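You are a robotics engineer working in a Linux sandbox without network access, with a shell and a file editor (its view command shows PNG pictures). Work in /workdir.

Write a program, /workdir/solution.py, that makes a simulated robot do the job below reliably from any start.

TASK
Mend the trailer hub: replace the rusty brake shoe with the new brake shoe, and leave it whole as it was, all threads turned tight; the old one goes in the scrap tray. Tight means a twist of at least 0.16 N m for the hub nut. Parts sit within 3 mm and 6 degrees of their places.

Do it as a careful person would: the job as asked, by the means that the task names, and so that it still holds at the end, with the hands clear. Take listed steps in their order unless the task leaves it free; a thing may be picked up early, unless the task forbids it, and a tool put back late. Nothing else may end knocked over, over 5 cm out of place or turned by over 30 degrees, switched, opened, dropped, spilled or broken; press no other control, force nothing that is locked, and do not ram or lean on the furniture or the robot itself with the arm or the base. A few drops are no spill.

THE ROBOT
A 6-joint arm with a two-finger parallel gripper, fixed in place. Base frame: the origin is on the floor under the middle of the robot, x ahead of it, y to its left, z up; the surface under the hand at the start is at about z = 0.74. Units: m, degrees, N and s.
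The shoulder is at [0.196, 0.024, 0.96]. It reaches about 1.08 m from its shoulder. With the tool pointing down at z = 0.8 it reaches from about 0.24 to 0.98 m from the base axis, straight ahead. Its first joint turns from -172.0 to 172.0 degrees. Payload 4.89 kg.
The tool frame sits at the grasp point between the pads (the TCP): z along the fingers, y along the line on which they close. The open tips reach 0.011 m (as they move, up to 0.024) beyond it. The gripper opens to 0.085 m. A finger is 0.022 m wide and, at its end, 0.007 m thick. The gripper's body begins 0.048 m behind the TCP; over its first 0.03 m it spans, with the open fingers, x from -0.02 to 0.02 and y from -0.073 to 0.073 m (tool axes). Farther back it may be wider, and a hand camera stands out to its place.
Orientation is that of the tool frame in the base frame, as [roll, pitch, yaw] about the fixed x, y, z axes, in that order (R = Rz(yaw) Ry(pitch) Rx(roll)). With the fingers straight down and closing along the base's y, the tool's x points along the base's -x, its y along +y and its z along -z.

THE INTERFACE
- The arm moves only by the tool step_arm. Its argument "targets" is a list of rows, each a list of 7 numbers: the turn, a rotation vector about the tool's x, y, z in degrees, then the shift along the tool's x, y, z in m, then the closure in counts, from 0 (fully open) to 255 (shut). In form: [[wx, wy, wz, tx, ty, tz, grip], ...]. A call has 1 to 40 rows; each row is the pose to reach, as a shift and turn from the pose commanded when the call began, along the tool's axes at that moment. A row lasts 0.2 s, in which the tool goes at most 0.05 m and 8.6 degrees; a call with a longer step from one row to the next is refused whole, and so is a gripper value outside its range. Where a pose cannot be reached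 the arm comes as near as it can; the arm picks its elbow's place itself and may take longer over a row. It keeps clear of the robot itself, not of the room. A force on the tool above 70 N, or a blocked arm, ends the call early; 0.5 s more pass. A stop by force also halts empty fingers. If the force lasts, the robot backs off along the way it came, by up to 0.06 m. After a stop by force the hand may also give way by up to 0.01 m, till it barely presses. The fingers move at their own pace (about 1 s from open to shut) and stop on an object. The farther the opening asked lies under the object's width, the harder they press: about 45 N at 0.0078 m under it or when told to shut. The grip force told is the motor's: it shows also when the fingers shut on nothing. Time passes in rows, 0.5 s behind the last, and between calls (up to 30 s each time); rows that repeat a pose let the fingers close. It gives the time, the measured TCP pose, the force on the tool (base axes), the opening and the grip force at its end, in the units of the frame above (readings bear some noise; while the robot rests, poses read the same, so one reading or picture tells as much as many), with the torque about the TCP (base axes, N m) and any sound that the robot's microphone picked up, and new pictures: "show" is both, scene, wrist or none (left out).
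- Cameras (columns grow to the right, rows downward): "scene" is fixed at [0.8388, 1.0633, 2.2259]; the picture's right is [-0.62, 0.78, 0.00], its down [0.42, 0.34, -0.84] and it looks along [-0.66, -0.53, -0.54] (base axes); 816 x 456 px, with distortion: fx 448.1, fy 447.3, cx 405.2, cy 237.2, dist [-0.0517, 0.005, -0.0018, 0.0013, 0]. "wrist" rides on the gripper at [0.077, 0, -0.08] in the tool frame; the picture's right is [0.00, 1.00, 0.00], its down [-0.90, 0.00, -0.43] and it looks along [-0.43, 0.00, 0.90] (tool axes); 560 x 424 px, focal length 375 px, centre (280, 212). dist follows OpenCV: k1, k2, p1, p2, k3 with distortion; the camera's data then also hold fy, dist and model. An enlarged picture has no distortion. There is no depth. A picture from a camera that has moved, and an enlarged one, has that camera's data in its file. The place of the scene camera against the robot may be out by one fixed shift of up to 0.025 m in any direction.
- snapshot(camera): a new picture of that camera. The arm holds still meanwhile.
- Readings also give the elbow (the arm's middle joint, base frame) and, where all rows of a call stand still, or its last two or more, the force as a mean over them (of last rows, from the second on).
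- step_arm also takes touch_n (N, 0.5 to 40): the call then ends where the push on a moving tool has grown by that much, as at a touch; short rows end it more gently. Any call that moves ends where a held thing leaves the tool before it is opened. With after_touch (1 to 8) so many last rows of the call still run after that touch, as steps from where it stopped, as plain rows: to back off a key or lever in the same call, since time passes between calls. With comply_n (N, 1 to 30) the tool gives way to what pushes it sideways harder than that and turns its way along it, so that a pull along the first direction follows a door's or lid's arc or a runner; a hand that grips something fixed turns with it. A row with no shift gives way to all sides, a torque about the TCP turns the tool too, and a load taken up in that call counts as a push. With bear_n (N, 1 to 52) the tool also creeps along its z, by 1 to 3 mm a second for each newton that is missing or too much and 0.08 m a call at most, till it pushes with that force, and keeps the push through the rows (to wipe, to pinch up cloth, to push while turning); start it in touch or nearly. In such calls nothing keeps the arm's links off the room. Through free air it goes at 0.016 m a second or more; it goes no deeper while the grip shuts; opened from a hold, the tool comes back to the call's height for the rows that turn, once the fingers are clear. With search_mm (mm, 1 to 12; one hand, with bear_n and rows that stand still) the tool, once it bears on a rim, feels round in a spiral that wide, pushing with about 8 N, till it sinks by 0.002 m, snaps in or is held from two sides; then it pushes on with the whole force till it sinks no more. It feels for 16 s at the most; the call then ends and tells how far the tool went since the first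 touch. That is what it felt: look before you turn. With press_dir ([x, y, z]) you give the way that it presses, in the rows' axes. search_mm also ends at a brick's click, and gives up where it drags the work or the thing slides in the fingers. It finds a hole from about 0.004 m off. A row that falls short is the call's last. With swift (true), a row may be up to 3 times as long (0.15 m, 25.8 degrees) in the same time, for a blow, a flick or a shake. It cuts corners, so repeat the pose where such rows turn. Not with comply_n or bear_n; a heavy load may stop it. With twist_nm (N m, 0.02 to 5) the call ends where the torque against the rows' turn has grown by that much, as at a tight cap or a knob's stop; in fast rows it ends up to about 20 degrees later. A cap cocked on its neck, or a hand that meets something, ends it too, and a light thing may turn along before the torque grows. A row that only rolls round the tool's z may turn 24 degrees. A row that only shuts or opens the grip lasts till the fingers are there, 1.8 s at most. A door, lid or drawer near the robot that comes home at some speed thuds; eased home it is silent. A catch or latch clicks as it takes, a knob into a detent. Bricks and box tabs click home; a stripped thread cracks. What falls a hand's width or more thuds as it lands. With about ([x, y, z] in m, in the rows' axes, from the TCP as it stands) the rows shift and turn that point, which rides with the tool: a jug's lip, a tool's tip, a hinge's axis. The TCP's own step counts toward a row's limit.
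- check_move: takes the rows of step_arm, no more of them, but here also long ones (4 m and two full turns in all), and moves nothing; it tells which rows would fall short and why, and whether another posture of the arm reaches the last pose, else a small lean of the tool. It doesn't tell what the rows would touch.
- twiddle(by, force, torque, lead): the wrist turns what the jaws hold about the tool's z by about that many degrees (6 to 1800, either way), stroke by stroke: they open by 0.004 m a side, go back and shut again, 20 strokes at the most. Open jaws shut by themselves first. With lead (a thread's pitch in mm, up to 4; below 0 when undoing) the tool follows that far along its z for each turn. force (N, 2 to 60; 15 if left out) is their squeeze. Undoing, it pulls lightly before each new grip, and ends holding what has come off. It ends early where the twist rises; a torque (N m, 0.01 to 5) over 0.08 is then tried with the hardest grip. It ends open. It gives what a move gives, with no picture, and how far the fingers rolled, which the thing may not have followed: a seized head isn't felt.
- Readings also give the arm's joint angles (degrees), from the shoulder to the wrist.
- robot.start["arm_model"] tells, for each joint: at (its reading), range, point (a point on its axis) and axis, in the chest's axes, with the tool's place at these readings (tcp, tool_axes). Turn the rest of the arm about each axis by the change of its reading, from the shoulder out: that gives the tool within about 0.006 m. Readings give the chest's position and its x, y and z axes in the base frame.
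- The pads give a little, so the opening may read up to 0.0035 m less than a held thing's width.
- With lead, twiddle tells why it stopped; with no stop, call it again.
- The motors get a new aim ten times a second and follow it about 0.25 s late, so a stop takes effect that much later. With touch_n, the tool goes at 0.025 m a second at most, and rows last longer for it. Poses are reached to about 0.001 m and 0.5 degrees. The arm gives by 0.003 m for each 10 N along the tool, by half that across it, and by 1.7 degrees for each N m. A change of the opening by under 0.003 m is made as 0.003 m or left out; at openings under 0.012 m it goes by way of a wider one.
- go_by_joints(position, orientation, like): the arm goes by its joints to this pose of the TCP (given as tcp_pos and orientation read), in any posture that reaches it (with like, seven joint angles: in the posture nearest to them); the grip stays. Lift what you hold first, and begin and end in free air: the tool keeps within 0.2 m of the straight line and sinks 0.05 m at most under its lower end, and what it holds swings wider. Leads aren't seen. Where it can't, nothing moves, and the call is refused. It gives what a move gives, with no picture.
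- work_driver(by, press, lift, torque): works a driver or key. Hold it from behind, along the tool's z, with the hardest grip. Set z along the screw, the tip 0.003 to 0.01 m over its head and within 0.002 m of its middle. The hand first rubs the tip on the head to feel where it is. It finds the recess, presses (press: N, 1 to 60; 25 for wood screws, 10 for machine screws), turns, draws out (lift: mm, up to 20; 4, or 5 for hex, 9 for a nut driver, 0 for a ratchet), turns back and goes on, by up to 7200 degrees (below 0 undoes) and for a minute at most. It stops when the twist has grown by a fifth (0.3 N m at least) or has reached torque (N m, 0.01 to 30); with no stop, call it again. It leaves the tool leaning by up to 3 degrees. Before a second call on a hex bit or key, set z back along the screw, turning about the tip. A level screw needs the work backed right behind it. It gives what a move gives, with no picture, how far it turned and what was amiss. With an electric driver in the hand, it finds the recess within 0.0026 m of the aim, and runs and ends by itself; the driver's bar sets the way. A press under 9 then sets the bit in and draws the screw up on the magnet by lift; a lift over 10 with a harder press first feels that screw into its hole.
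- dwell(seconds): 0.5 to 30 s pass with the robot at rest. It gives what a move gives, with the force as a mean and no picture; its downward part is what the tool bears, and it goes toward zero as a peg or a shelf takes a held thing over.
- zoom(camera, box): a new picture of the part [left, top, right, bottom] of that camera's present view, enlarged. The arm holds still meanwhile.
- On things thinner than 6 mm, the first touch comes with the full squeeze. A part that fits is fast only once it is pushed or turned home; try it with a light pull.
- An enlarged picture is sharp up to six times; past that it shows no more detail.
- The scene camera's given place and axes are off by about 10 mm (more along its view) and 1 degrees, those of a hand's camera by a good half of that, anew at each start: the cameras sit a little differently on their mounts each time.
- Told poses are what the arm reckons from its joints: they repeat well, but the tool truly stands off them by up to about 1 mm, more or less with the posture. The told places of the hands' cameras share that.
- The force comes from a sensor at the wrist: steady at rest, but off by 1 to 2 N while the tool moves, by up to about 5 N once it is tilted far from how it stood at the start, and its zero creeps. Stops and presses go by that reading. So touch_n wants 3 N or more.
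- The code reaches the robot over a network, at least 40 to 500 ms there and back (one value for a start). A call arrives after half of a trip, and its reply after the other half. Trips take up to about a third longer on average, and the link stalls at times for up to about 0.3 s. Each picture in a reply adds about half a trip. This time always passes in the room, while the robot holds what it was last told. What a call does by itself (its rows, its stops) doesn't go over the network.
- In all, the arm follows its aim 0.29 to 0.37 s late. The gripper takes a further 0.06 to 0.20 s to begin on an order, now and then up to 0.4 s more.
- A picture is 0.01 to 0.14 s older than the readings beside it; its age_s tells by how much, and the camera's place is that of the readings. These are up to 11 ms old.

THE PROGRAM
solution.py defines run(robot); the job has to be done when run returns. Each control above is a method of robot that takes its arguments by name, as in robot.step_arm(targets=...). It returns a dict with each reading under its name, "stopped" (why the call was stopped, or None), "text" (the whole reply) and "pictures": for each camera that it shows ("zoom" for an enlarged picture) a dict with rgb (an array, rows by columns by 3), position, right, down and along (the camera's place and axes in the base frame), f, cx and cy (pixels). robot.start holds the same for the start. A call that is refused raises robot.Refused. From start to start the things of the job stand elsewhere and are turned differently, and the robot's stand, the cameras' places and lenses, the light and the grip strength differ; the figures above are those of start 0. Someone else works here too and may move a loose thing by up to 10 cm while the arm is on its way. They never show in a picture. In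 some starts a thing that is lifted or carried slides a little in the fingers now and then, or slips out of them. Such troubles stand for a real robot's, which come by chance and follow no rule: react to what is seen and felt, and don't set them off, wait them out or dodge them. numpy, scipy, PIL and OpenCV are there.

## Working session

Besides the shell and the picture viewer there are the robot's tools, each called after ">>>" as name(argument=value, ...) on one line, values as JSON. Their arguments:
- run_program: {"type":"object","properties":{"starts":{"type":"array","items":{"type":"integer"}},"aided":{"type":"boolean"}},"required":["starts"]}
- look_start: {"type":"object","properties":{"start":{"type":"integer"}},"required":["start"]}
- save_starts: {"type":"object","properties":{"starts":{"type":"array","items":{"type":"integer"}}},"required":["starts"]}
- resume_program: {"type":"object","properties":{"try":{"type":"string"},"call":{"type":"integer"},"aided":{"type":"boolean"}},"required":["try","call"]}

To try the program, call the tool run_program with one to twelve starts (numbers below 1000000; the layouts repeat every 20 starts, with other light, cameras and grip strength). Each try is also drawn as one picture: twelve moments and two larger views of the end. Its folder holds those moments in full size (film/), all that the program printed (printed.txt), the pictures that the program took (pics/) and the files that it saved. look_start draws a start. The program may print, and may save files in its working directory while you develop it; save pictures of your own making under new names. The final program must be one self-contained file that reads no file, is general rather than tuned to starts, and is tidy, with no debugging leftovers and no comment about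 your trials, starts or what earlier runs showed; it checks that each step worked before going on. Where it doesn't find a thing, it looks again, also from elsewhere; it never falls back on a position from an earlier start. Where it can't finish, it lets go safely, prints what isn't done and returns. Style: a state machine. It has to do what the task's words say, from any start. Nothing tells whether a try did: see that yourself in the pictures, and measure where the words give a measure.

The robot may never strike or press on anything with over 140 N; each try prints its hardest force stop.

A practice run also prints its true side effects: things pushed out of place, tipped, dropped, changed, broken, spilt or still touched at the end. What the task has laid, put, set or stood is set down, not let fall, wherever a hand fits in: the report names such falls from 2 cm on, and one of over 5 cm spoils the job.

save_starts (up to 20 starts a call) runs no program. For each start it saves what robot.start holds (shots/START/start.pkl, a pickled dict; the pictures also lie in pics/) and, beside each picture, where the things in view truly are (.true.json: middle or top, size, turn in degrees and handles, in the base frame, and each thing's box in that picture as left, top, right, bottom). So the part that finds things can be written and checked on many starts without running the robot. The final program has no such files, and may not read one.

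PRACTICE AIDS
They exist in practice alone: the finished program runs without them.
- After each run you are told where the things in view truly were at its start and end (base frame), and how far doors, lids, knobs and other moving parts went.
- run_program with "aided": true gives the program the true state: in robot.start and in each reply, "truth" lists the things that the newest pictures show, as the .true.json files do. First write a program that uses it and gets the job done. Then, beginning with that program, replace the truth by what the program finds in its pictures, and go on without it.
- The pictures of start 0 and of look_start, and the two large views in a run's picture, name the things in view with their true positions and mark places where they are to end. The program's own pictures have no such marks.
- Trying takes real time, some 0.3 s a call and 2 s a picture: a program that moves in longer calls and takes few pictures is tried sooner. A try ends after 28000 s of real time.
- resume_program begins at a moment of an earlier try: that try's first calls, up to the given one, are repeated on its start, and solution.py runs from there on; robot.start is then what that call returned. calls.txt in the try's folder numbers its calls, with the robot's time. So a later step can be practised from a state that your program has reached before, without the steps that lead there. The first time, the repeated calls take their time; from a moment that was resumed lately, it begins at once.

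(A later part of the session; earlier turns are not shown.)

View /workdir/sheet2.png

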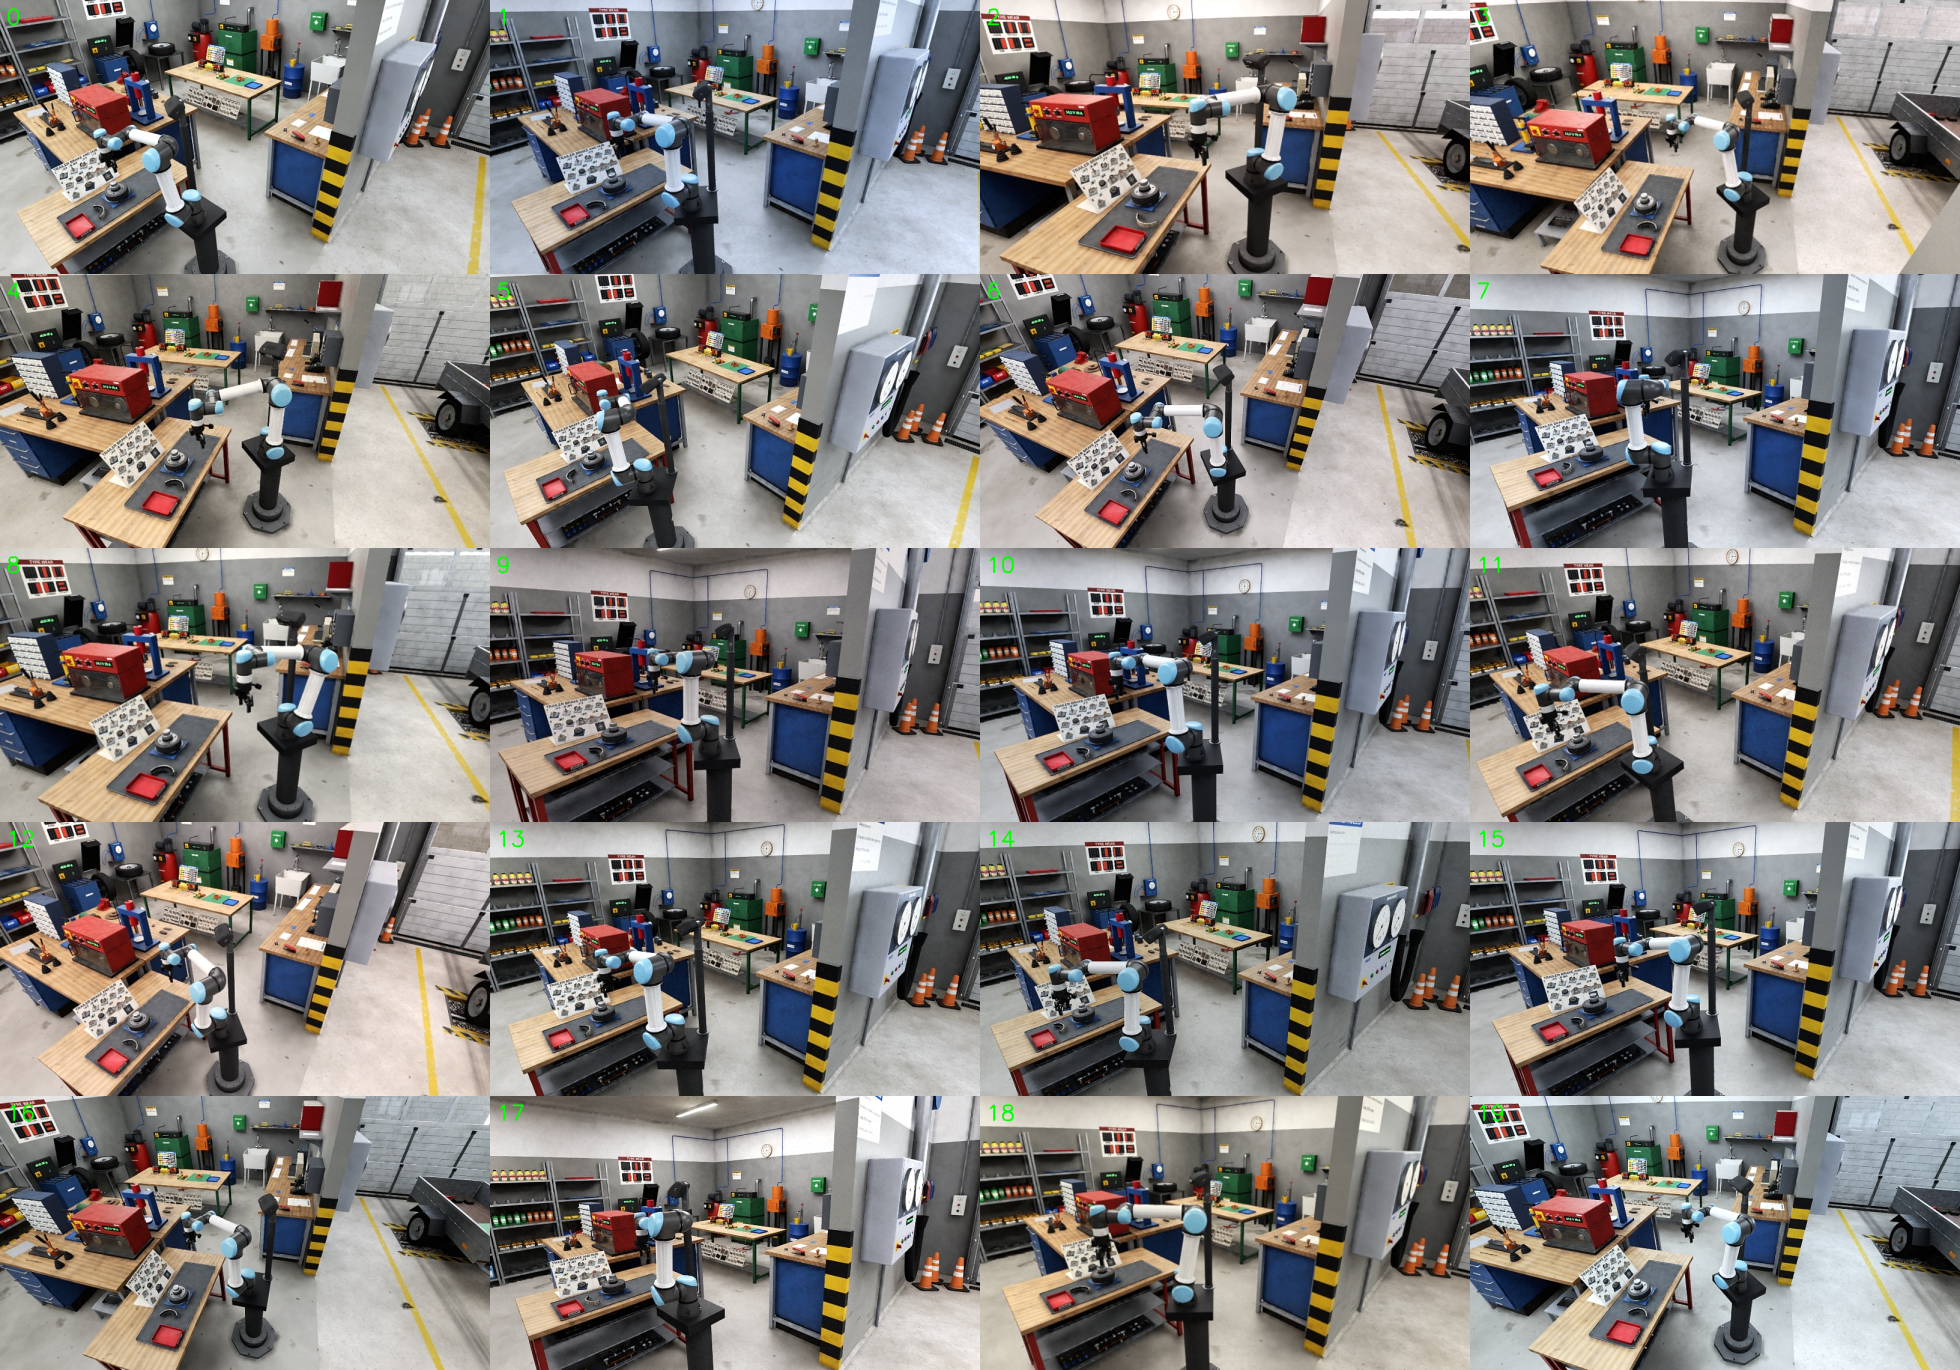

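```bash
cd /workdir; cat > lib.py <<'E'
import numpy as np, cv2, json, pickle
from scipy.spatial.transform import Rotation as Rot

def down(yaw):
    """Fingers down; yaw is the heading of the tool's x (the camera's side)."""
    c,s=np.cos(np.radians(yaw)),np.sin(np.radians(yaw))
    return np.array([[c,s,0],[s,-c,0],[0,0,-1.]])

class Arm:
    def __init__(s,robot):
        s.r=robot; s.last=robot.start; s.grip=0
        s.sync()
        w=s.last['grip_width']
        s.n=0
    def sync(s):
        s.p=np.array(s.last['tcp_pos'],float)
        s.R=Rot.from_euler('xyz',s.last['orientation'],degrees=True).as_matrix()
    def rep(s,tag=''):
        l=s.last
        print(tag,'|',l['text'].replace('\n',' ; ')[:900])
    def rows(s,p,R,step=0.04,turn=8.0):
        d=s.R.T@(p-s.p); w=Rot.from_matrix(s.R.T@R).as_rotvec(degrees=True)
        n=max(1,int(np.ceil(max(np.linalg.norm(d)/step,np.linalg.norm(w)/turn))))
        return [[*(w*k/n),*(d*k/n),s.grip] for k in range(1,n+1)]
    def go(s,p=None,R=None,step=0.04,turn=8.0,hold=0,**kw):
        p=s.p if p is None else np.array(p,float); R=s.R if R is None else R
        while True:
            rows=s.rows(p,R,step,turn)
            part=len(rows)>40-hold
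            rows=rows[:40-hold]
            rows+= [rows[-1]]*(0 if part else hold)
            s.last=s.r.step_arm(targets=[[float(x) for x in r] for r in rows],**kw)
            if s.last['stopped']:
                s.sync(); return s.last
            e=np.array(rows[-1]); s.p=s.p+s.R@e[3:6]; s.R=s.R@Rot.from_rotvec(e[:3],degrees=True).as_matrix()
            if not part: return s.last
    def jaws(s,g,n=1):
        s.grip=g
        s.last=s.r.step_arm(targets=[[0,0,0,0,0,0,g]]*n); return s.last
    def shot(s,name,box=None):
        r=s.r.snapshot(camera='wrist') if box is None else s.r.zoom(camera='wrist',box=box)
        p=r['pictures']['wrist' if box is None else 'zoom']
        cv2.imwrite(name+'.png',p['rgb'][:,:,::-1])
        pickle.dump((p,{k:v for k,v in s.last.items() if k!='pictures'}),open(name+'.pkl','wb'))
        return p
    def aim(s,cam,target,roll=0):
        """Pose that puts the hand camera at cam looking at target."""
        a=np.array(target,float)-cam; a/=np.linalg.norm(a)
        r=np.cross(a,[0,0,1.]); r/=np.linalg.norm(r)
        d=np.cross(a,r)
        C=np.array([r,d,a]).T
        T=np.array([[0,1,0],[-.9025,0,-.4307],[-.4307,0,.9025]]).T
        R=C@T.T
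        R=Rot.from_matrix(R).as_matrix()
        return np.array(cam)-R@np.array([.0774,0,-.08]),R
E
cat > e1.py <<'E'
def run(robot):
    a=Arm(robot)
    H=np.array([.27,-.67,0])
    # camera on robot side (+y)
    a.go([.25,-.62,1.1],down(90)); a.rep()
    a.shot('top1')
    L=np.array([.231,-.965,.873])
    p,R=a.aim(L+[0,.30,.22],L); a.go(p,R); a.rep()
    a.shot('leaf')
    for i,b in enumerate([[0,40,280,252],[280,40,560,252],[0,170,280,382],[280,170,560,382],[140,40,420,252],[140,170,420,382]]):
        a.shot(f'leafz{i}',b)
    p,R=a.aim(H+[0,.25,1.0],H+[0,0,.83]); a.go(p,R); a.rep()
    a.shot('side'); a.shot('sidez',[140,106,420,318])
    a.go([.27,-.66,1.0],down(90)); a.rep()
    a.shot('top2')
    a.go([.447,-.616,1.0],down(90)); a.rep()
    a.go([.447,-.616,.88],down(90)); a.rep()
    a.shot('shoe1')
    a.go([.447,-.616,.88],down(0)); a.rep()
    a.shot('shoe2')
E
cat lib.py e1.py > solution.py
```

```text
(no output)
```

>>> run_program(starts=[0], aided=true)

```text
start 0: the program ran to its end; ended at 19 s after 20 calls; force stops 0; side effects: none; picture: runs/002_start0/film.png
truly, at the start (base frame, m): brake shoe middle [0.447, -0.616, 0.761], turned 171.0 degrees; brake drum middle [0.27, -0.67, 0.815], turned -180.0 degrees; dust cap middle [0.27, -0.67, 0.87], turned -180.0 degrees; shoe scrap top [0.605, -0.595, 0.749], turned 180.0 degrees; stub axle stand middle [0.27, -0.67, 0.816], turned 180.0 degrees; brake pan middle [0.27, -0.65, 0.746], turned 180.0 degrees
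truly, at the end (base frame, m): brake shoe middle [0.447, -0.616, 0.761], turned 171.0 degrees; brake drum middle [0.27, -0.67, 0.815], turned -180.0 degrees; dust cap middle [0.27, -0.67, 0.87], turned -180.0 degrees; shoe scrap top [0.605, -0.595, 0.749], turned 180.0 degrees; stub axle stand middle [0.27, -0.67, 0.816], turned 180.0 degrees; brake pan middle [0.27, -0.65, 0.746], turned 180.0 degrees; brake leaflet middle [0.336, -0.993, 0.873], turned -177.0 degrees; scrap tray middle [0.605, -0.595, 0.76], turned 180.0 degrees
rientation: [-160.8, -80.7, -112.3] ; force: [0.3, -0.3, 0.4] ; wrist_torque: [0.06, -0.12, -0.11] ; grip_width: 0.0853 ; gripper_force: 0.0 ; joint angles: [-68.7, 47.5, 0.0, 134.1, 262.0, 113.8, -173.0] ; elbow: [0.1799, -0.289, 1.2471] ; joints allow a turn about the tool's z of: [340.0, 0.0] ; chest position: [-0.0001, 0.0, 0.9599] ; chest axes: [[1.0, 0.0, 0.0], [0.0, 1.0, 0.0], [0.0, 0.0, 1.0]]
 | t: 12.9 ; tcp_pos: [0.2889, -0.4911, 0.9185] ; orientation: [-170.5, -80.8, -100.1] ; force: [0.1, -0.5, 0.9] ; wrist_torque: [0.14, -0.11, -0.06] ; grip_width: 0.0853 ; gripper_force: 0.0 ; joint angles: [-70.6, 47.0, 0.0, 134.9, 262.3, 109.6, -175.2] ; elbow: [0.17, -0.291, 1.2499] ; out of reach, approached as far as the arm can: row 1 (row 1: joint 6 at its end (1 is at the shoulder); short by 0.005 m and 5.0 degrees) ; joints allow a turn about the tool's z of: [350.0, 0.0] ; chest position: [-0.0001, 0.0, 0.9599] ; chest axes: [[1.0, 0.0, 0.0], [0.0, 1.0, 0.0], [0.0, 0.0, 1.0]]
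 | t: 14.4 ; tcp_pos: [0.2199, -0.4925, 0.9338] ; orientation: [-160.0, -80.0, -110.9] ; force: [1.0, -0.1, 0.5] ; wrist_torque: [0.08, -0.1, -0.21] ; grip_width: 0.0853 ; gripper_force: 0.1 ; joint angles: [-83.7, 44.3, 0.0, 142.0, 266.9, 96.8, -175.4] ; elbow: [0.099, -0.294, 1.2641] ; out of reach, approached as far as the arm can: row 3 (row 3: joint 6 at its end (1 is at the shoulder); short by 0.038 m and 2.0 degrees) ; joints allow a turn about the tool's z of: [350.0, 0.0] ; chest position: [-0.0002, 0.0, 0.9599] ; chest axes: [[1.0, -0.0001, 0.0], [0.0001, 1.0, 0.0], [0.0, 0.0, 1.0]]
 | t: 15.9 ; tcp_pos: [0.2185, -0.6114, 0.9143] ; orientation: [-156.1, -79.9, -114.9] ; force: [0.7, -0.3, 1.7] ; wrist_torque: [0.26, -0.11, -0.15] ; grip_width: 0.0853 ; gripper_force: 0.2 ; joint angles: [-85.8, 48.2, 0.0, 124.4, 253.3, 94.9, -175.1] ; elbow: [0.0899, -0.315, 1.2429] ; joints allow a turn about the tool's z of: [350.0, 0.0] ; chest position: [-0.0001, 0.0, 0.9599] ; chest axes: [[1.0, 0.0, 0.0], [0.0, 1.0, 0.0], [0.0, 0.0, 1.0]]
 | t: 19.2 ; tcp_pos: [0.2183, -0.6113, 0.9146] ; orientation: [-99.3, 3.5, 179.0] ; force: [0.3, 0.0, 1.0] ; wrist_torque: [0.17, -0.11, -0.1] ; grip_width: 0.0853 ; gripper_force: 0.0 ; joint angles: [-86.0, 48.1, 0.0, 124.6, 253.3, 94.3, -85.7] ; elbow: [0.0891, -0.315, 1.244] ; joints allow a turn about the tool's z of: [260.0, -90.0] ; chest position: [-0.0001, 0.0, 0.9599] ; chest axes: [[1.0, 0.0, 0.0], [0.0, 1.0, 0.0], [0.0, 0.0, 1.0]]
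```

```bash
cd /workdir; ls runs/002_start0 runs/002_start0/*/; cat runs/002_start0/calls.txt; head -c 3000 runs/002_start0/printed.txt
```

```text
runs/002_start0:
calls.txt
film
film.png
leaf.pkl
leaf.png
leafz0.pkl
leafz0.png
leafz1.pkl
leafz1.png
leafz2.pkl
leafz2.png
leafz3.pkl
leafz3.png
leafz4.pkl
leafz4.png
leafz5.pkl
leafz5.png
pics
printed.txt
shoe1.pkl
shoe1.png
shoe2.pkl
shoe2.png
side.pkl
side.png
sidez.pkl
sidez.png
solution.py
top1.pkl
top1.png
top2.pkl
top2.png

runs/002_start0/film/:
00_0s.png
01_0s.png
02_9s.png
03_9s.png
04_9s.png
05_9s.png
06_14s.png
07_14s.png
08_14s.png
09_14s.png
10_19s.png
11_19s.png

runs/002_start0/pics/:
000_scene.json
000_scene.png
000_wrist.json
000_wrist.png
002_wrist.json
002_wrist.png
005_wrist.json
005_wrist.png
006_zoom.json
006_zoom.png
007_zoom.json
007_zoom.png
008_zoom.json
008_zoom.png
009_zoom.json
009_zoom.png
010_zoom.json
010_zoom.png
011_zoom.json
011_zoom.png
013_wrist.json
013_wrist.png
014_zoom.json
014_zoom.png
016_wrist.json
016_wrist.png
020_wrist.json
020_wrist.png
022_wrist.json
022_wrist.png
1 3.1 s step_arm
2 3.2 s snapshot
3 8.6 s step_arm
4 8.7 s snapshot
5 8.8 s zoom
6 9.0 s zoom
7 9.1 s zoom
8 9.2 s zoom
9 9.4 s zoom
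10 9.5 s zoom
11 11.7 s step_arm
12 11.8 s snapshot
13 11.9 s zoom
14 12.9 s step_arm
15 13.0 s snapshot
16 14.4 s step_arm
17 15.9 s step_arm
18 16.0 s snapshot
19 19.2 s step_arm
20 19.3 s snapshot
 | t: 3.1 ; tcp_pos: [0.2499, -0.6204, 1.1] ; orientation: [-179.9, -0.2, 90.1] ; force: [0.4, -0.2, -0.5] ; wrist_torque: [0.02, 0.08, 0.0] ; grip_width: 0.0853 ; gripper_force: 0.0 ; joint angles: [-84.9, 19.8, 0.0, 72.7, 92.4, 90.0, 5.0] ; elbow: [0.0801, -0.1431, 1.3598] ; joints allow a turn about the tool's z of: [170.0, -180.0] ; chest position: [-0.0001, 0.0, 0.9599] ; chest axes: [[1.0, 0.0, 0.0], [0.0, 1.0, 0.0], [0.0, 0.0, 1.0]]
 | t: 8.6 ; tcp_pos: [0.2316, -0.7266, 1.0045] ; orientation: [-165.0, -78.6, -107.9] ; force: [0.6, 1.1, 0.7] ; wrist_torque: [0.08, -0.09, -0.13] ; grip_width: 0.0853 ; gripper_force: 0.1 ; joint angles: [-84.4, 40.4, 0.0, 107.2, 226.5, 98.2, -175.4] ; elbow: [0.094, -0.274, 1.284] ; out of reach, approached as far as the arm can: row 23 (row 23: joint 6 at its end (1 is at the shoulder); short by 0.003 m and 4.0 degrees) ; joints allow a turn about the tool's z of: [350.0, 0.0] ; chest position: [-0.0001, 0.0, 0.9599] ; chest axes: [[1.0, -0.0001, 0.0], [0.0001, 1.0, 0.0], [0.0, 0.0, 1.0]]
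 | t: 11.7 ; tcp_pos: [0.2887, -0.4874, 0.9171] ; orientation: [-160.8, -80.7, -112.3] ; force: [0.3, -0.3, 0.4] ; wrist_torque: [0.06, -0.12, -0.11] ; grip_width: 0.0853 ; gripper_force: 0.0 ; joint angles: [-68.7, 47.5, 0.0, 134.1, 262.0, 113.8, -173.0] ; elbow: [0.1799, -0.289, 1.2471] ; joints allow a turn about the tool's z of: [340.0, 0.0] ; chest position: [-0.0001, 0.0, 0.9599] ; chest axes: [[1.0, 0.0, 0.0], [0.0, 1.0, 0.0], [0.0, 0.0, 1.0]]
 | t: 12.9 ; tcp_pos: [0.2889, -0.4911, 0.9185] ; orientation: [-170.5, -80.8, -100.1] ; force: [0.1, -0.5, 0.9] ; wrist_torque: [0.14, -0.11, -0.06] ; grip_width: 0.0853 ; gripper_force: 0.0 ; joint angles: [-70.6, 47.0, 0.0, 134.9, 262.3, 109.6, -175.2] ; elbow: [0.17, -0.291, 1.2499] ; out of reach, approached as far as the arm can: row 1 (row 1: joint 6 at its end (1 is at the shoulder); short by 0.005 m and 5.0 degrees) ; joints allow a turn about the tool's z of: [350.0, 0.0] ; chest position: [-0.0001, 0.0, 0.9599] ; chest axes: [[1.0, 0.0, 0.0], [0.0, 1.0, 0.0], [0.0, 0.0, 1.0]]
 | t: 14.4 ; tcp_pos: [0.2199, -0.4925, 0.9338] ; orientation: [-160.0, -80.0, -110.9] ; force: [1.0, -0.1, 0.5] ; wrist_torque: [0.08, -0.1, -0.21] ; grip_width: 0.0853 ; gripper_force: 0.1 ; joint angles: [-83.7, 44.3, 0.0, 142.0, 266.9, 96.8, -175.4] ; elbow: [0.099, -0.294, 1.2641] ; out of reach, approached as far as the arm can: row 3 (row 3: joint 6 at its end (1 is at the shoulder); short by 0.038 m and 2.0 degrees) ; joints allow a turn about the tool's z of: [350.0, 0.0] ; chest position: [-0.0002, 0.0, 0.9599] ; chest axes: [[1.0, -0.0001, 0.0], [0.0001, 1.0, 0.0], [0.0, 0.0, 1.0]]
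 | t: 15.9 ; tcp_pos: [0.2185, -0.6114, 0.9143] ; orientation: [-156.1, -79.9, -114.9] ; force: [0.7, -0.3, 1.7] ; wrist_torque: [0.26, -0.11, -0.15] ; grip_width: 0.0853 ; gripper_force: 0.2 ; joint angles: [-85.8, 48.2, 0.0, 124.4, 253.3, 94.9, -175.1] ; elbow: [0.0899, -0.315, 1.2429] ; joints allow a t
```

View /workdir/runs/002_start0/film.png

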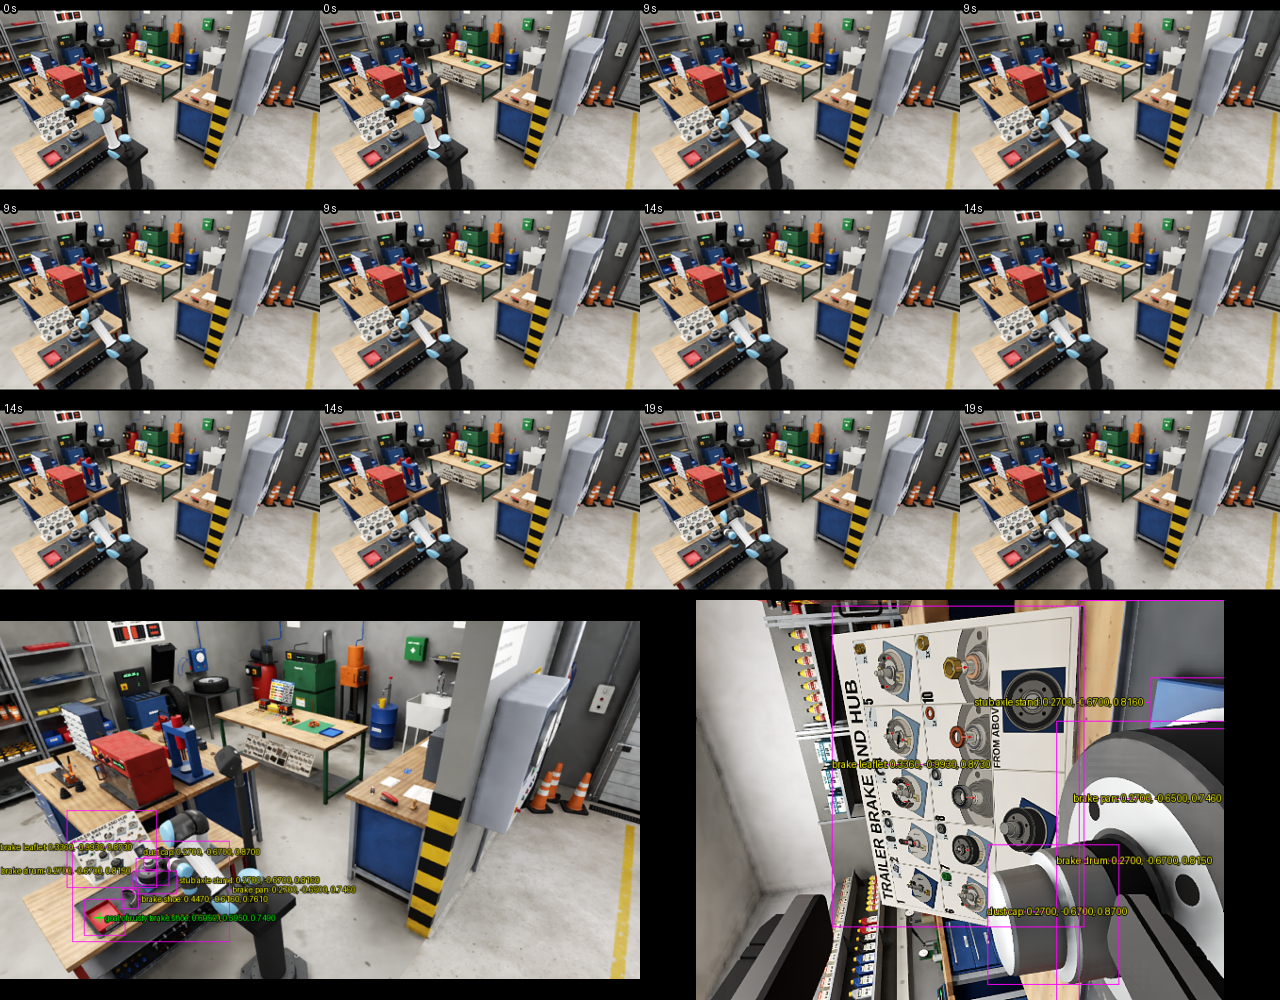

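```bash
cd /workdir; sed -i 's/r=np.cross(a,\[0,0,1.\]); r\/=np.linalg.norm(r)/r=-np.cross(a,[0,0,1.]); r\/=np.linalg.norm(r)/' lib.py
sed -i "s/print(tag,'|',l\['text'\].replace('\\\\n',' ; ')\[:900\])/print(tag,'|',' ; '.join(x for x in l['text'].split('\\\\n') if not x.startswith(('chest','elbow','joint')))[:900])/" lib.py; grep -n "print" lib.py
cat > e1.py <<'E'
def run(robot):
    a=Arm(robot)
    H=np.array([.27,-.67,0])
    a.go([.25,-.62,1.1],down(90)); a.rep()
    L=np.array([.336,-.993,.873])
    # hand down, camera on the robot's side, tilted a little
    R=Rot.from_euler('x',-25,degrees=True).as_matrix()@down(90)
    a.go([.336,-.76,1.04],R); a.rep()
    p=a.shot('leaf')
    k=0
    for y in (0,90,180,270):
      for x in (40,200,360):
        a.shot(f'leafz{k}',[x,y,x+186,y+141]); k+=1
    a.go([.27,-.66,1.0],down(90)); a.rep()
    a.shot('top2')
    a.go([.27,-.55,.92],R); a.rep()
    a.shot('side')
    a.go([.447,-.616,1.0],down(90)); a.rep()
    a.go([.447,-.616,.86],down(90)); a.rep()
    a.shot('shoe1')
    a.go([.447,-.616,.86],down(0)); a.rep()
    a.shot('shoe2')
E
cat lib.py e1.py > solution.py
```

```text
20:        print(tag,'|',' ; '.join(x for x in l['text'].split('\n') if not x.startswith(('chest','elbow','joint')))[:900])
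```

>>> run_program(starts=[0], aided=true)

```text
start 0: the program ran to its end; ended at 17 s after 24 calls; force stops 0; side effects: none; picture: runs/003_start0/film.png
truly, at the start (base frame, m): brake shoe middle [0.447, -0.616, 0.761], turned 171.0 degrees; brake drum middle [0.27, -0.67, 0.815], turned -180.0 degrees; dust cap middle [0.27, -0.67, 0.87], turned -180.0 degrees; shoe scrap top [0.605, -0.595, 0.749], turned 180.0 degrees; stub axle stand middle [0.27, -0.67, 0.816], turned 180.0 degrees; brake pan middle [0.27, -0.65, 0.746], turned 180.0 degrees
truly, at the end (base frame, m): brake shoe middle [0.447, -0.616, 0.761], turned 171.0 degrees; brake drum middle [0.27, -0.67, 0.815], turned -180.0 degrees; dust cap middle [0.27, -0.67, 0.87], turned -180.0 degrees; shoe scrap top [0.605, -0.595, 0.749], turned 180.0 degrees; scrap tray middle [0.605, -0.595, 0.76], turned 180.0 degrees; stub axle stand middle [0.27, -0.67, 0.816], turned 180.0 degrees; brake pan middle [0.27, -0.65, 0.746], turned 180.0 degrees; brake leaflet middle [0.336, -0.993, 0.873], turned -177.0 degrees
 | t: 3.1 ; tcp_pos: [0.2499, -0.6204, 1.1] ; orientation: [-179.9, -0.2, 90.1] ; force: [0.4, -0.2, -0.5] ; wrist_torque: [0.02, 0.08, 0.0] ; grip_width: 0.0853 ; gripper_force: 0.0
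 | t: 4.9 ; tcp_pos: [0.3357, -0.7597, 1.0401] ; orientation: [-179.8, 24.8, 90.0] ; force: [0.8, 0.8, 0.2] ; wrist_torque: [-0.08, 0.08, -0.05] ; grip_width: 0.0853 ; gripper_force: 0.1
 | t: 8.3 ; tcp_pos: [0.2704, -0.6601, 1.0009] ; orientation: [179.8, 0.3, 90.0] ; force: [1.3, 0.3, -0.3] ; wrist_torque: [-0.05, 0.18, -0.01] ; grip_width: 0.0853 ; gripper_force: 0.1
 | t: 10.0 ; tcp_pos: [0.2698, -0.5496, 0.9199] ; orientation: [-179.9, 25.2, 90.1] ; force: [-0.2, 0.2, -0.3] ; wrist_torque: [-0.04, -0.07, 0.0] ; grip_width: 0.0853 ; gripper_force: 0.0
 | t: 12.3 ; tcp_pos: [0.4471, -0.6158, 1.0001] ; orientation: [179.9, 0.1, 89.8] ; force: [0.3, -0.4, -0.7] ; wrist_torque: [0.05, 0.05, -0.01] ; grip_width: 0.0853 ; gripper_force: 0.2
 | t: 13.8 ; tcp_pos: [0.4467, -0.616, 0.8598] ; orientation: [179.9, 0.1, 89.8] ; force: [1.1, 0.1, 0.4] ; wrist_torque: [-0.02, 0.16, 0.01] ; grip_width: 0.0853 ; gripper_force: 0.1
 | t: 17.1 ; tcp_pos: [0.4468, -0.616, 0.8599] ; orientation: [179.9, 0.2, -0.2] ; force: [1.0, 0.4, 0.0] ; wrist_torque: [-0.07, 0.15, 0.0] ; grip_width: 0.0853 ; gripper_force: 0.0
```

```bash
cd /workdir; cat > mont.py <<'E'
import sys,cv2,numpy as np
# mont.py out cols scale files...
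out,cols,sc=sys.argv[1],int(sys.argv[2]),float(sys.argv[3])
ims=[]
for f in sys.argv[4:]:
    im=cv2.imread(f)
    if im is None: print('missing',f); continue
    im=cv2.resize(im,(int(560*sc),int(424*sc)),interpolation=cv2.INTER_AREA if im.shape[1]>560*sc else cv2.INTER_CUBIC)
    cv2.putText(im,'/'.join(f.split('/')[-2:])[-30:],(4,14),0,.45,(0,255,0),1); ims.append(im)
while len(ims)%cols: ims.append(ims[0]*0)
cv2.imwrite(out,np.vstack([np.hstack(ims[i:i+cols]) for i in range(0,len(ims),cols)]))
E
cd runs/003_start0; python3 -c "
import cv2
print(cv2.imread('leafz0.png').shape)"; python3 ../../mont.py ../../m.png 3 1 leaf.png top2.png side.png shoe1.png shoe2.png
```

```text
(424, 560, 3)
```

View /workdir/m.png

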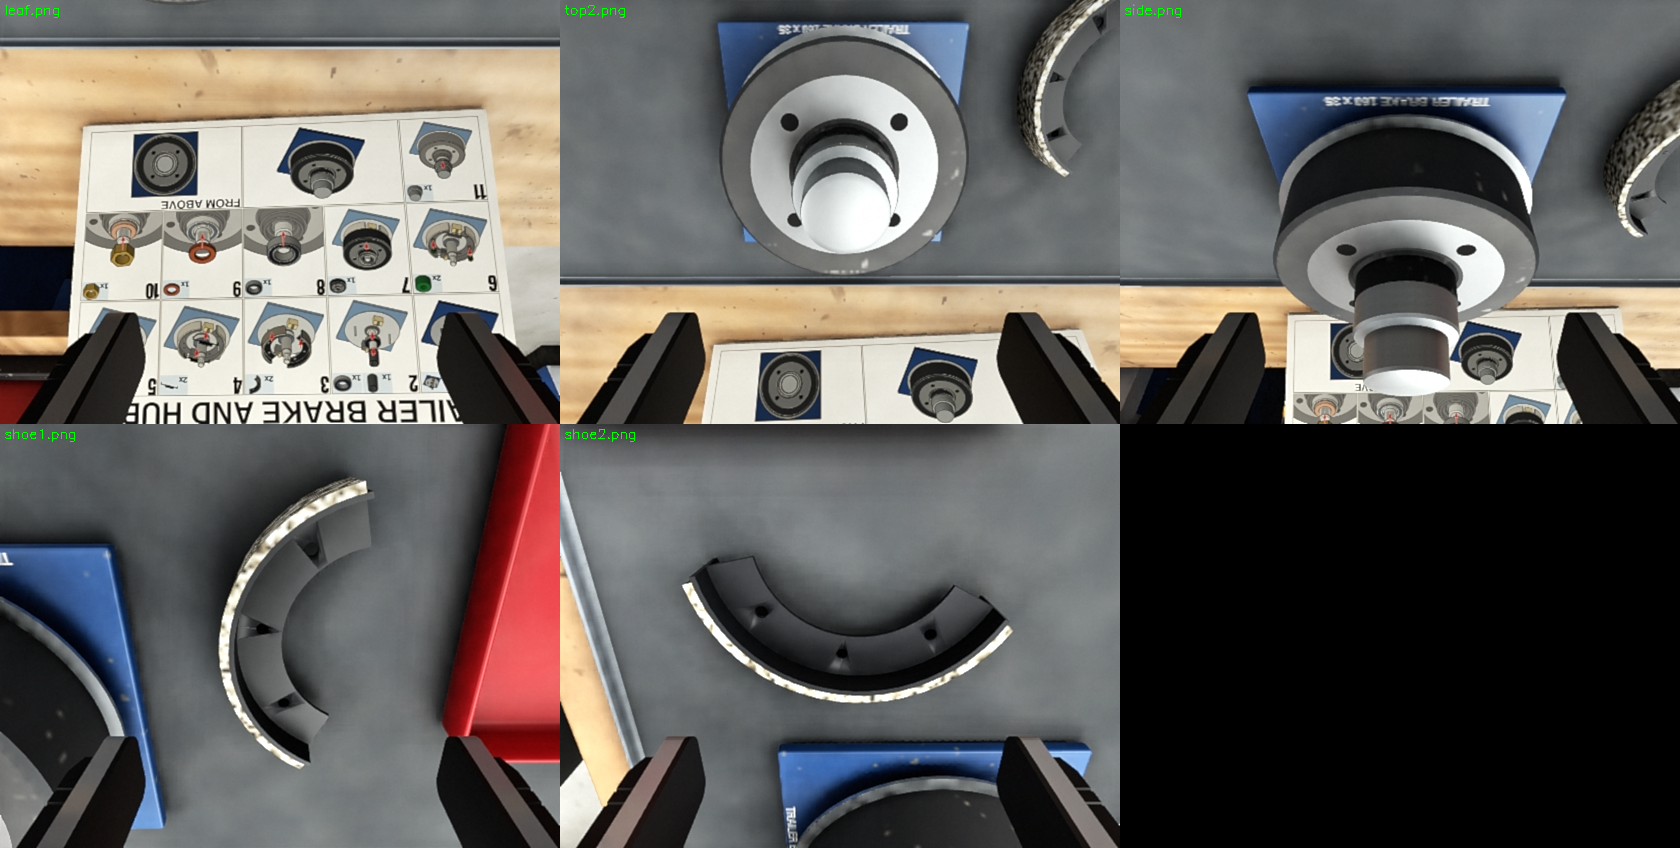

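```bash
cd /workdir; cat > e1.py <<'E'
def run(robot):
    a=Arm(robot)
    a.go([.25,-.62,1.1],down(90)); a.rep()
    R=Rot.from_euler('x',-38,degrees=True).as_matrix()@down(90)
    a.go([.336,-.80,1.02],R); a.rep()
    p=a.shot('leaf')
    n=np.array([0,0,0])
    pickle.dump(p,open('leafp.pkl','wb'))
    k=0
    for y in (100,190,280):
      for x in (60,150,240,330,420):
        a.shot(f'leafz{k}',[x,y,x+140,y+106]); k+=1
E
cat lib.py e1.py > solution.py
```

```text
(no output)
```

>>> run_program(starts=[0], aided=true)

```text
start 0: the program ran to its end; ended at 7 s after 18 calls; force stops 0; side effects: none; picture: runs/004_start0/film.png
truly, at the start (base frame, m): brake shoe middle [0.447, -0.616, 0.761], turned 171.0 degrees; brake drum middle [0.27, -0.67, 0.815], turned -180.0 degrees; dust cap middle [0.27, -0.67, 0.87], turned -180.0 degrees; shoe scrap top [0.605, -0.595, 0.749], turned 180.0 degrees; stub axle stand middle [0.27, -0.67, 0.816], turned 180.0 degrees; brake pan middle [0.27, -0.65, 0.746], turned 180.0 degrees
truly, at the end (base frame, m): brake shoe middle [0.447, -0.616, 0.761], turned 171.0 degrees; brake drum middle [0.27, -0.67, 0.815], turned -180.0 degrees; dust cap middle [0.27, -0.67, 0.87], turned -180.0 degrees; shoe scrap top [0.605, -0.595, 0.749], turned 180.0 degrees; brake leaflet middle [0.336, -0.993, 0.873], turned -177.0 degrees; stub axle stand middle [0.27, -0.67, 0.816], turned 180.0 degrees; brake pan middle [0.27, -0.65, 0.746], turned 180.0 degrees; scrap tray middle [0.605, -0.595, 0.76], turned 180.0 degrees
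 | t: 3.1 ; tcp_pos: [0.2499, -0.6204, 1.1] ; orientation: [-179.9, -0.2, 90.1] ; force: [0.4, -0.2, -0.5] ; wrist_torque: [0.02, 0.08, 0.0] ; grip_width: 0.0853 ; gripper_force: 0.0
 | t: 5.1 ; tcp_pos: [0.3354, -0.7996, 1.0205] ; orientation: [179.9, 37.8, 89.8] ; force: [0.9, 0.9, 0.6] ; wrist_torque: [-0.05, 0.04, -0.1] ; grip_width: 0.0853 ; gripper_force: 0.1
```

```bash
cd /workdir/runs/004_start0; python3 -c "
import cv2,numpy as np
im=cv2.imread('leaf.png')[::-1,::-1]
cv2.imwrite('../../m0.png',cv2.resize(im,None,fx=2,fy=2,interpolation=cv2.INTER_CUBIC))
S=4
big=np.zeros((424*S,560*S,3),np.uint8)
k=0
for y in (100,190,280):
  for x in (60,150,240,330,420):
    z=cv2.imread(f'leafz{k}.png');k+=1
    big[y*S:y*S+424,x*S:x*S+560]=z
cv2.imwrite('../../m.png',big[100*S:386*S,60*S:][::-1,::-1])
"
```

```text
(no output)
```

View /workdir/m.png

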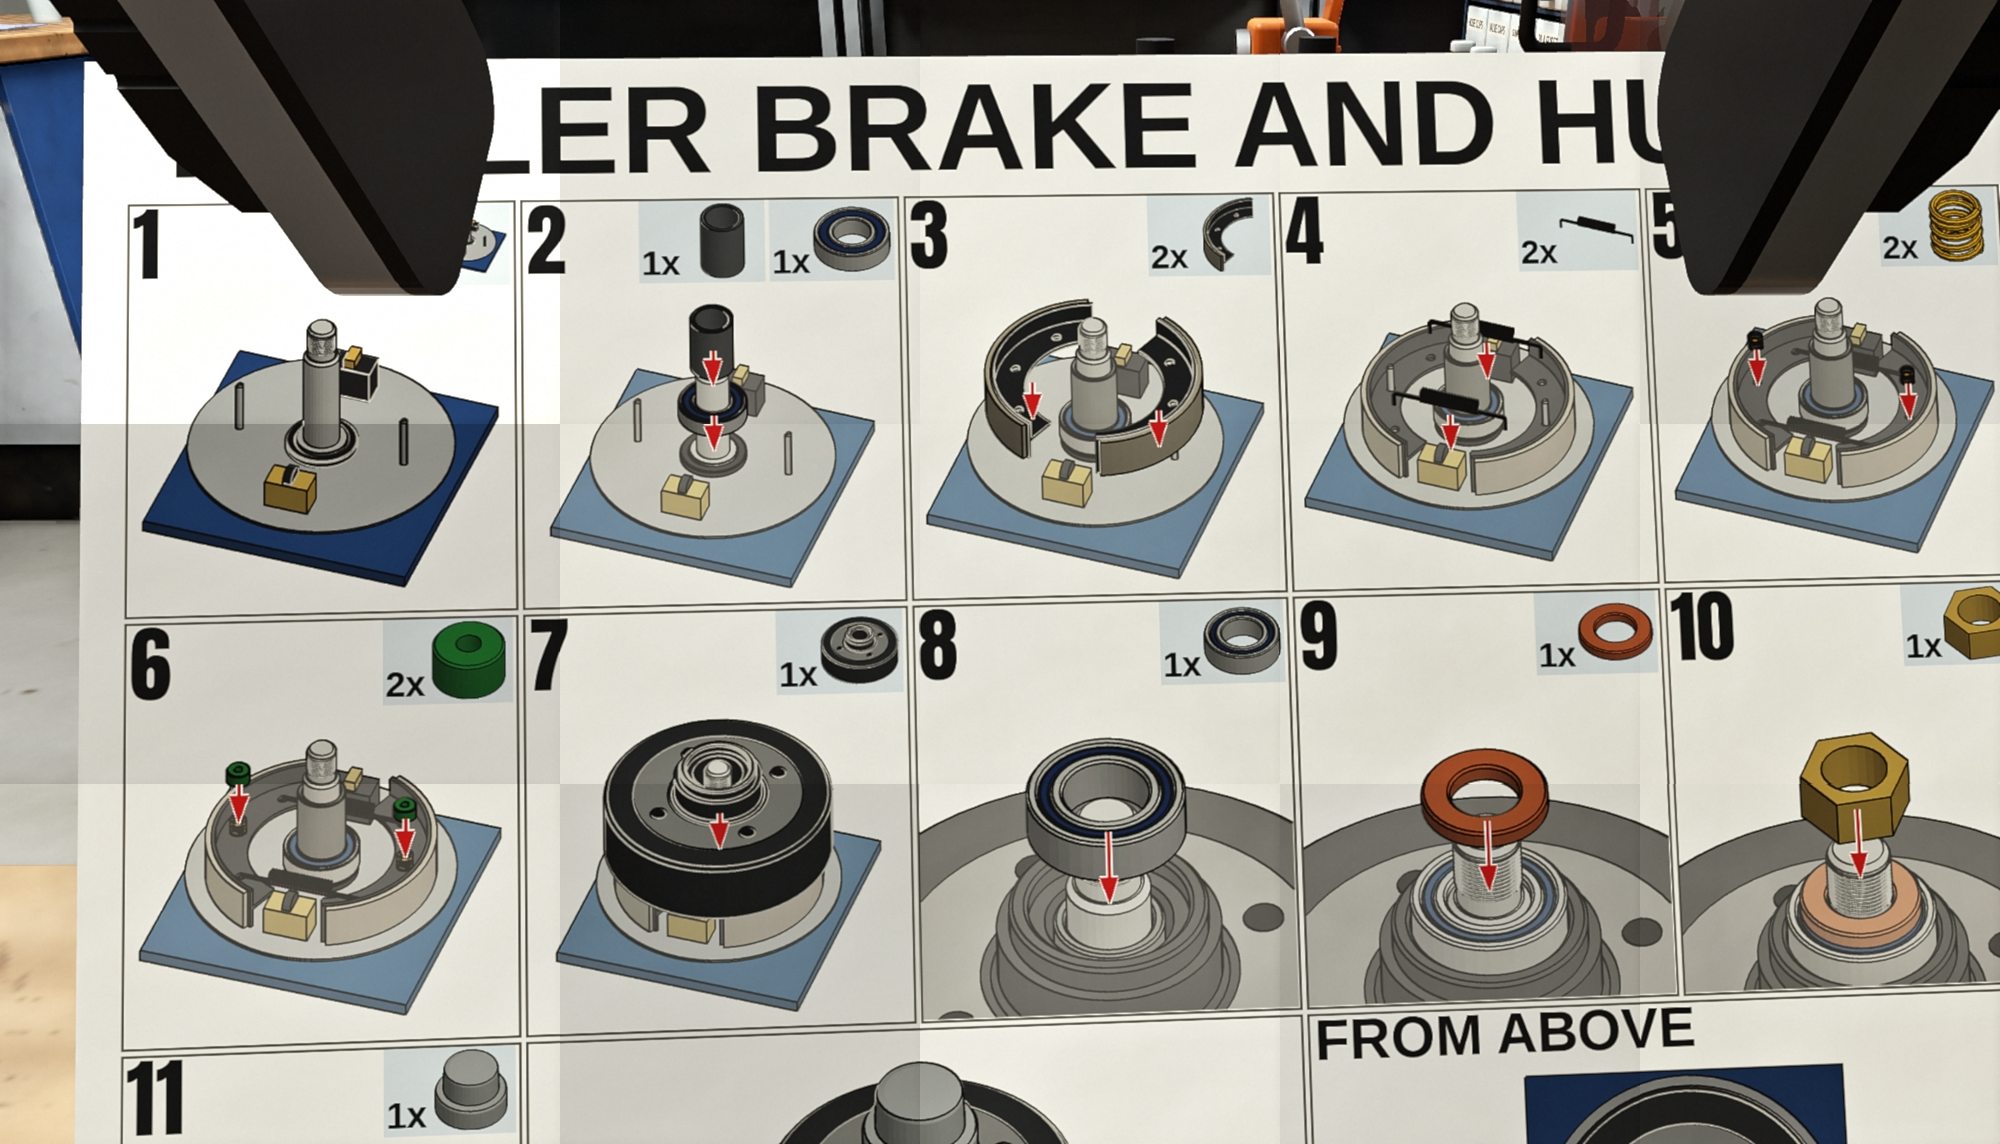

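```bash
cd /workdir; cat >> lib.py <<'E'

def truth(a,names=None):
    t=a.last.get('truth')
    if t is None: return
    if isinstance(t,dict): t=t.get('things',t)
    for o in t:
        if names is None or any(n in o['name'] for n in names): print('   T',{k:v for k,v in o.items() if k!='box'})
def cnt(w): return int(np.clip(round(255*(1-w/0.0853)),0,255))
def look(a,name,box=None,names=None):
    r=a.r.snapshot(camera='wrist') if box is None else a.r.zoom(camera='wrist',box=box)
    p=r['pictures']['wrist' if box is None else 'zoom']
    cv2.imwrite(name+'.png',p['rgb'][:,:,::-1])
    pickle.dump((p,{k:v for k,v in a.last.items() if k!='pictures'},r.get('truth')),open(name+'.pkl','wb'))
    if names is not False:
        t=r.get('truth') or []
        for o in t:
            if names is None or any(n in o['name'] for n in names): print('   T',{k:v for k,v in o.items() if k!='box'})
    return p
E
cat > e1.py <<'E'
def run(robot):
    a=Arm(robot)
    H=np.array([.27,-.67,0])
    a.go(H+[0,0,1.0],down(90)); a.rep()
    for g in (0,50,100,150,200,230,255,0):
        a.jaws(g); a.rep(f'g{g}')
    a.go(H+[0,0,.887]); a.rep()
    look(a,'cap0')
    a.jaws(255); a.rep('grip')
    look(a,'cap1',names=False)
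    for k in range(6):
        a.go(a.p+[0,0,.003]); a.rep('pull')
    a.go(H+[0,0,1.0]); a.rep('up')
    look(a,'cap2')
    a.go([.10,-.54,1.0]); 
    a.go([.10,-.54,.80]); a.rep()
    a.go([.10,-.54,.77],touch_n=4); a.rep('set')
    a.jaws(0); a.go([.10,-.54,1.0])
    a.go(H+[0,0,.95]); look(a,'nut0'); look(a,'nut0z',[187,141,373,282],False)
    R=Rot.from_euler('x',-30,degrees=True).as_matrix()@down(90)
    a.go(H+[0,.05,.92],R); look(a,'nut1'); look(a,'nut1z',[187,141,373,282],False)
    a.go(H+[0,0,.95],down(90))
E
cat lib.py e1.py > solution.py
```

```text
(no output)
```

>>> run_program(starts=[0], aided=true)

```text
start 0: the program ran to its end; ended at 42 s after 33 calls; force stops 0; side effects: none; picture: runs/005_start0/film.png
truly, at the start (base frame, m): brake shoe middle [0.447, -0.616, 0.761], turned 171.0 degrees; brake drum middle [0.27, -0.67, 0.815], turned -180.0 degrees; dust cap middle [0.27, -0.67, 0.87], turned -180.0 degrees; shoe scrap top [0.605, -0.595, 0.749], turned 180.0 degrees; stub axle stand middle [0.27, -0.67, 0.816], turned 180.0 degrees; brake pan middle [0.27, -0.65, 0.746], turned 180.0 degrees
truly, at the end (base frame, m): brake shoe middle [0.447, -0.616, 0.761], turned 171.0 degrees; brake drum middle [0.27, -0.67, 0.815], turned 180.0 degrees; small bearing middle [0.27, -0.67, 0.855], turned -180.0 degrees; thrust washer middle [0.27, -0.67, 0.866], turned -180.0 degrees; hub nut middle [0.27, -0.67, 0.877], turned -180.0 degrees; dust cap middle [0.1, -0.54, 0.769], turned -180.0 degrees; shoe scrap top [0.605, -0.595, 0.749], turned -180.0 degrees; stub axle stand middle [0.27, -0.67, 0.816], turned -180.0 degrees; brake pan middle [0.27, -0.65, 0.746], turned -180.0 degrees; brake leaflet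 middle [0.336, -0.993, 0.873], turned -177.0 degrees; scrap tray middle [0.605, -0.595, 0.76], turned -180.0 degrees
, -0.67, 0.877], 'size': [0.03, 0.035, 0.016], 'yaw': -180.0, 'tilt': 0, 'foot_top_z': [0.869, 0.885]}
   T {'name': 'dust cap', 'centre': [0.1, -0.54, 0.769], 'size': [0.064, 0.064, 0.048], 'yaw': -180.0, 'tilt': 0, 'foot_top_z': [0.745, 0.792]}
   T {'name': 'shoe scrap', 'top': [0.605, -0.595, 0.749], 'size': [0.124, 0.184], 'yaw': -180.0}
   T {'name': 'stub axle stand', 'centre': [0.27, -0.67, 0.816], 'size': [0.19, 0.19, 0.143], 'yaw': -180.0, 'tilt': 0, 'foot_top_z': [0.745, 0.888]}
   T {'name': 'brake pan', 'centre': [0.27, -0.65, 0.746], 'size': [0.84, 0.34, 0.013], 'yaw': -180.0, 'tilt': 0, 'foot_top_z': [0.74, 0.753]}
   T {'name': 'brake leaflet', 'centre': [0.336, -0.993, 0.873], 'size': [0.42, 0.193, 0.265], 'yaw': -177.0, 'tilt': 0, 'foot_top_z': [0.74, 1.005]}
   T {'name': 'scrap tray', 'centre': [0.605, -0.595, 0.76], 'size': [0.13, 0.19, 0.03], 'yaw': -180.0, 'tilt': 0, 'foot_top_z': [0.745, 0.775]}
   T {'name': 'brake shoe', 'centre': [0.447, -0.616, 0.761], 'size': [0.061, 0.148, 0.033], 'yaw': 171.0, 'tilt': 0, 'foot_top_z': [0.745, 0.778]}
   T {'name': 'brake drum', 'centre': [0.27, -0.67, 0.815], 'size': [0.172, 0.172, 0.077], 'yaw': 180.0, 'tilt': 0, 'foot_top_z': [0.777, 0.854]}
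   T {'name': 'small bearing', 'centre': [0.27, -0.67, 0.855], 'size': [0.047, 0.047, 0.015], 'yaw': -180.0, 'tilt': 0, 'foot_top_z': [0.848, 0.863]}
   T {'name': 'thrust washer', 'centre': [0.27, -0.67, 0.866], 'size': [0.038, 0.038, 0.006], 'yaw': -180.0, 'tilt': 0, 'foot_top_z': [0.863, 0.869]}
   T {'name': 'hub nut', 'centre': [0.27, -0.67, 0.877], 'size': [0.03, 0.035, 0.016], 'yaw': -180.0, 'tilt': 0, 'foot_top_z': [0.869, 0.885]}
   T {'name': 'dust cap', 'centre': [0.1, -0.54, 0.769], 'size': [0.064, 0.064, 0.048], 'yaw': -180.0, 'tilt': 0, 'foot_top_z': [0.745, 0.792]}
   T {'name': 'shoe scrap', 'top': [0.605, -0.595, 0.749], 'size': [0.124, 0.184], 'yaw': -180.0}
   T {'name': 'stub axle stand', 'centre': [0.27, -0.67, 0.816], 'size': [0.19, 0.19, 0.143], 'yaw': -180.0, 'tilt': 0, 'foot_top_z': [0.745, 0.888]}
   T {'name': 'brake pan', 'centre': [0.27, -0.65, 0.746], 'size': [0.84, 0.34, 0.013], 'yaw': -180.0, 'tilt': 0, 'foot_top_z': [0.74, 0.753]}
   T {'name': 'scrap tray', 'centre': [0.605, -0.595, 0.76], 'size': [0.13, 0.19, 0.03], 'yaw': -180.0, 'tilt': 0, 'foot_top_z': [0.745, 0.775]}
   T {'name': 'brake leaflet', 'centre': [0.336, -0.993, 0.873], 'size': [0.42, 0.193, 0.265], 'yaw': -177.0, 'tilt': 0, 'foot_top_z': [0.74, 1.005]}
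```

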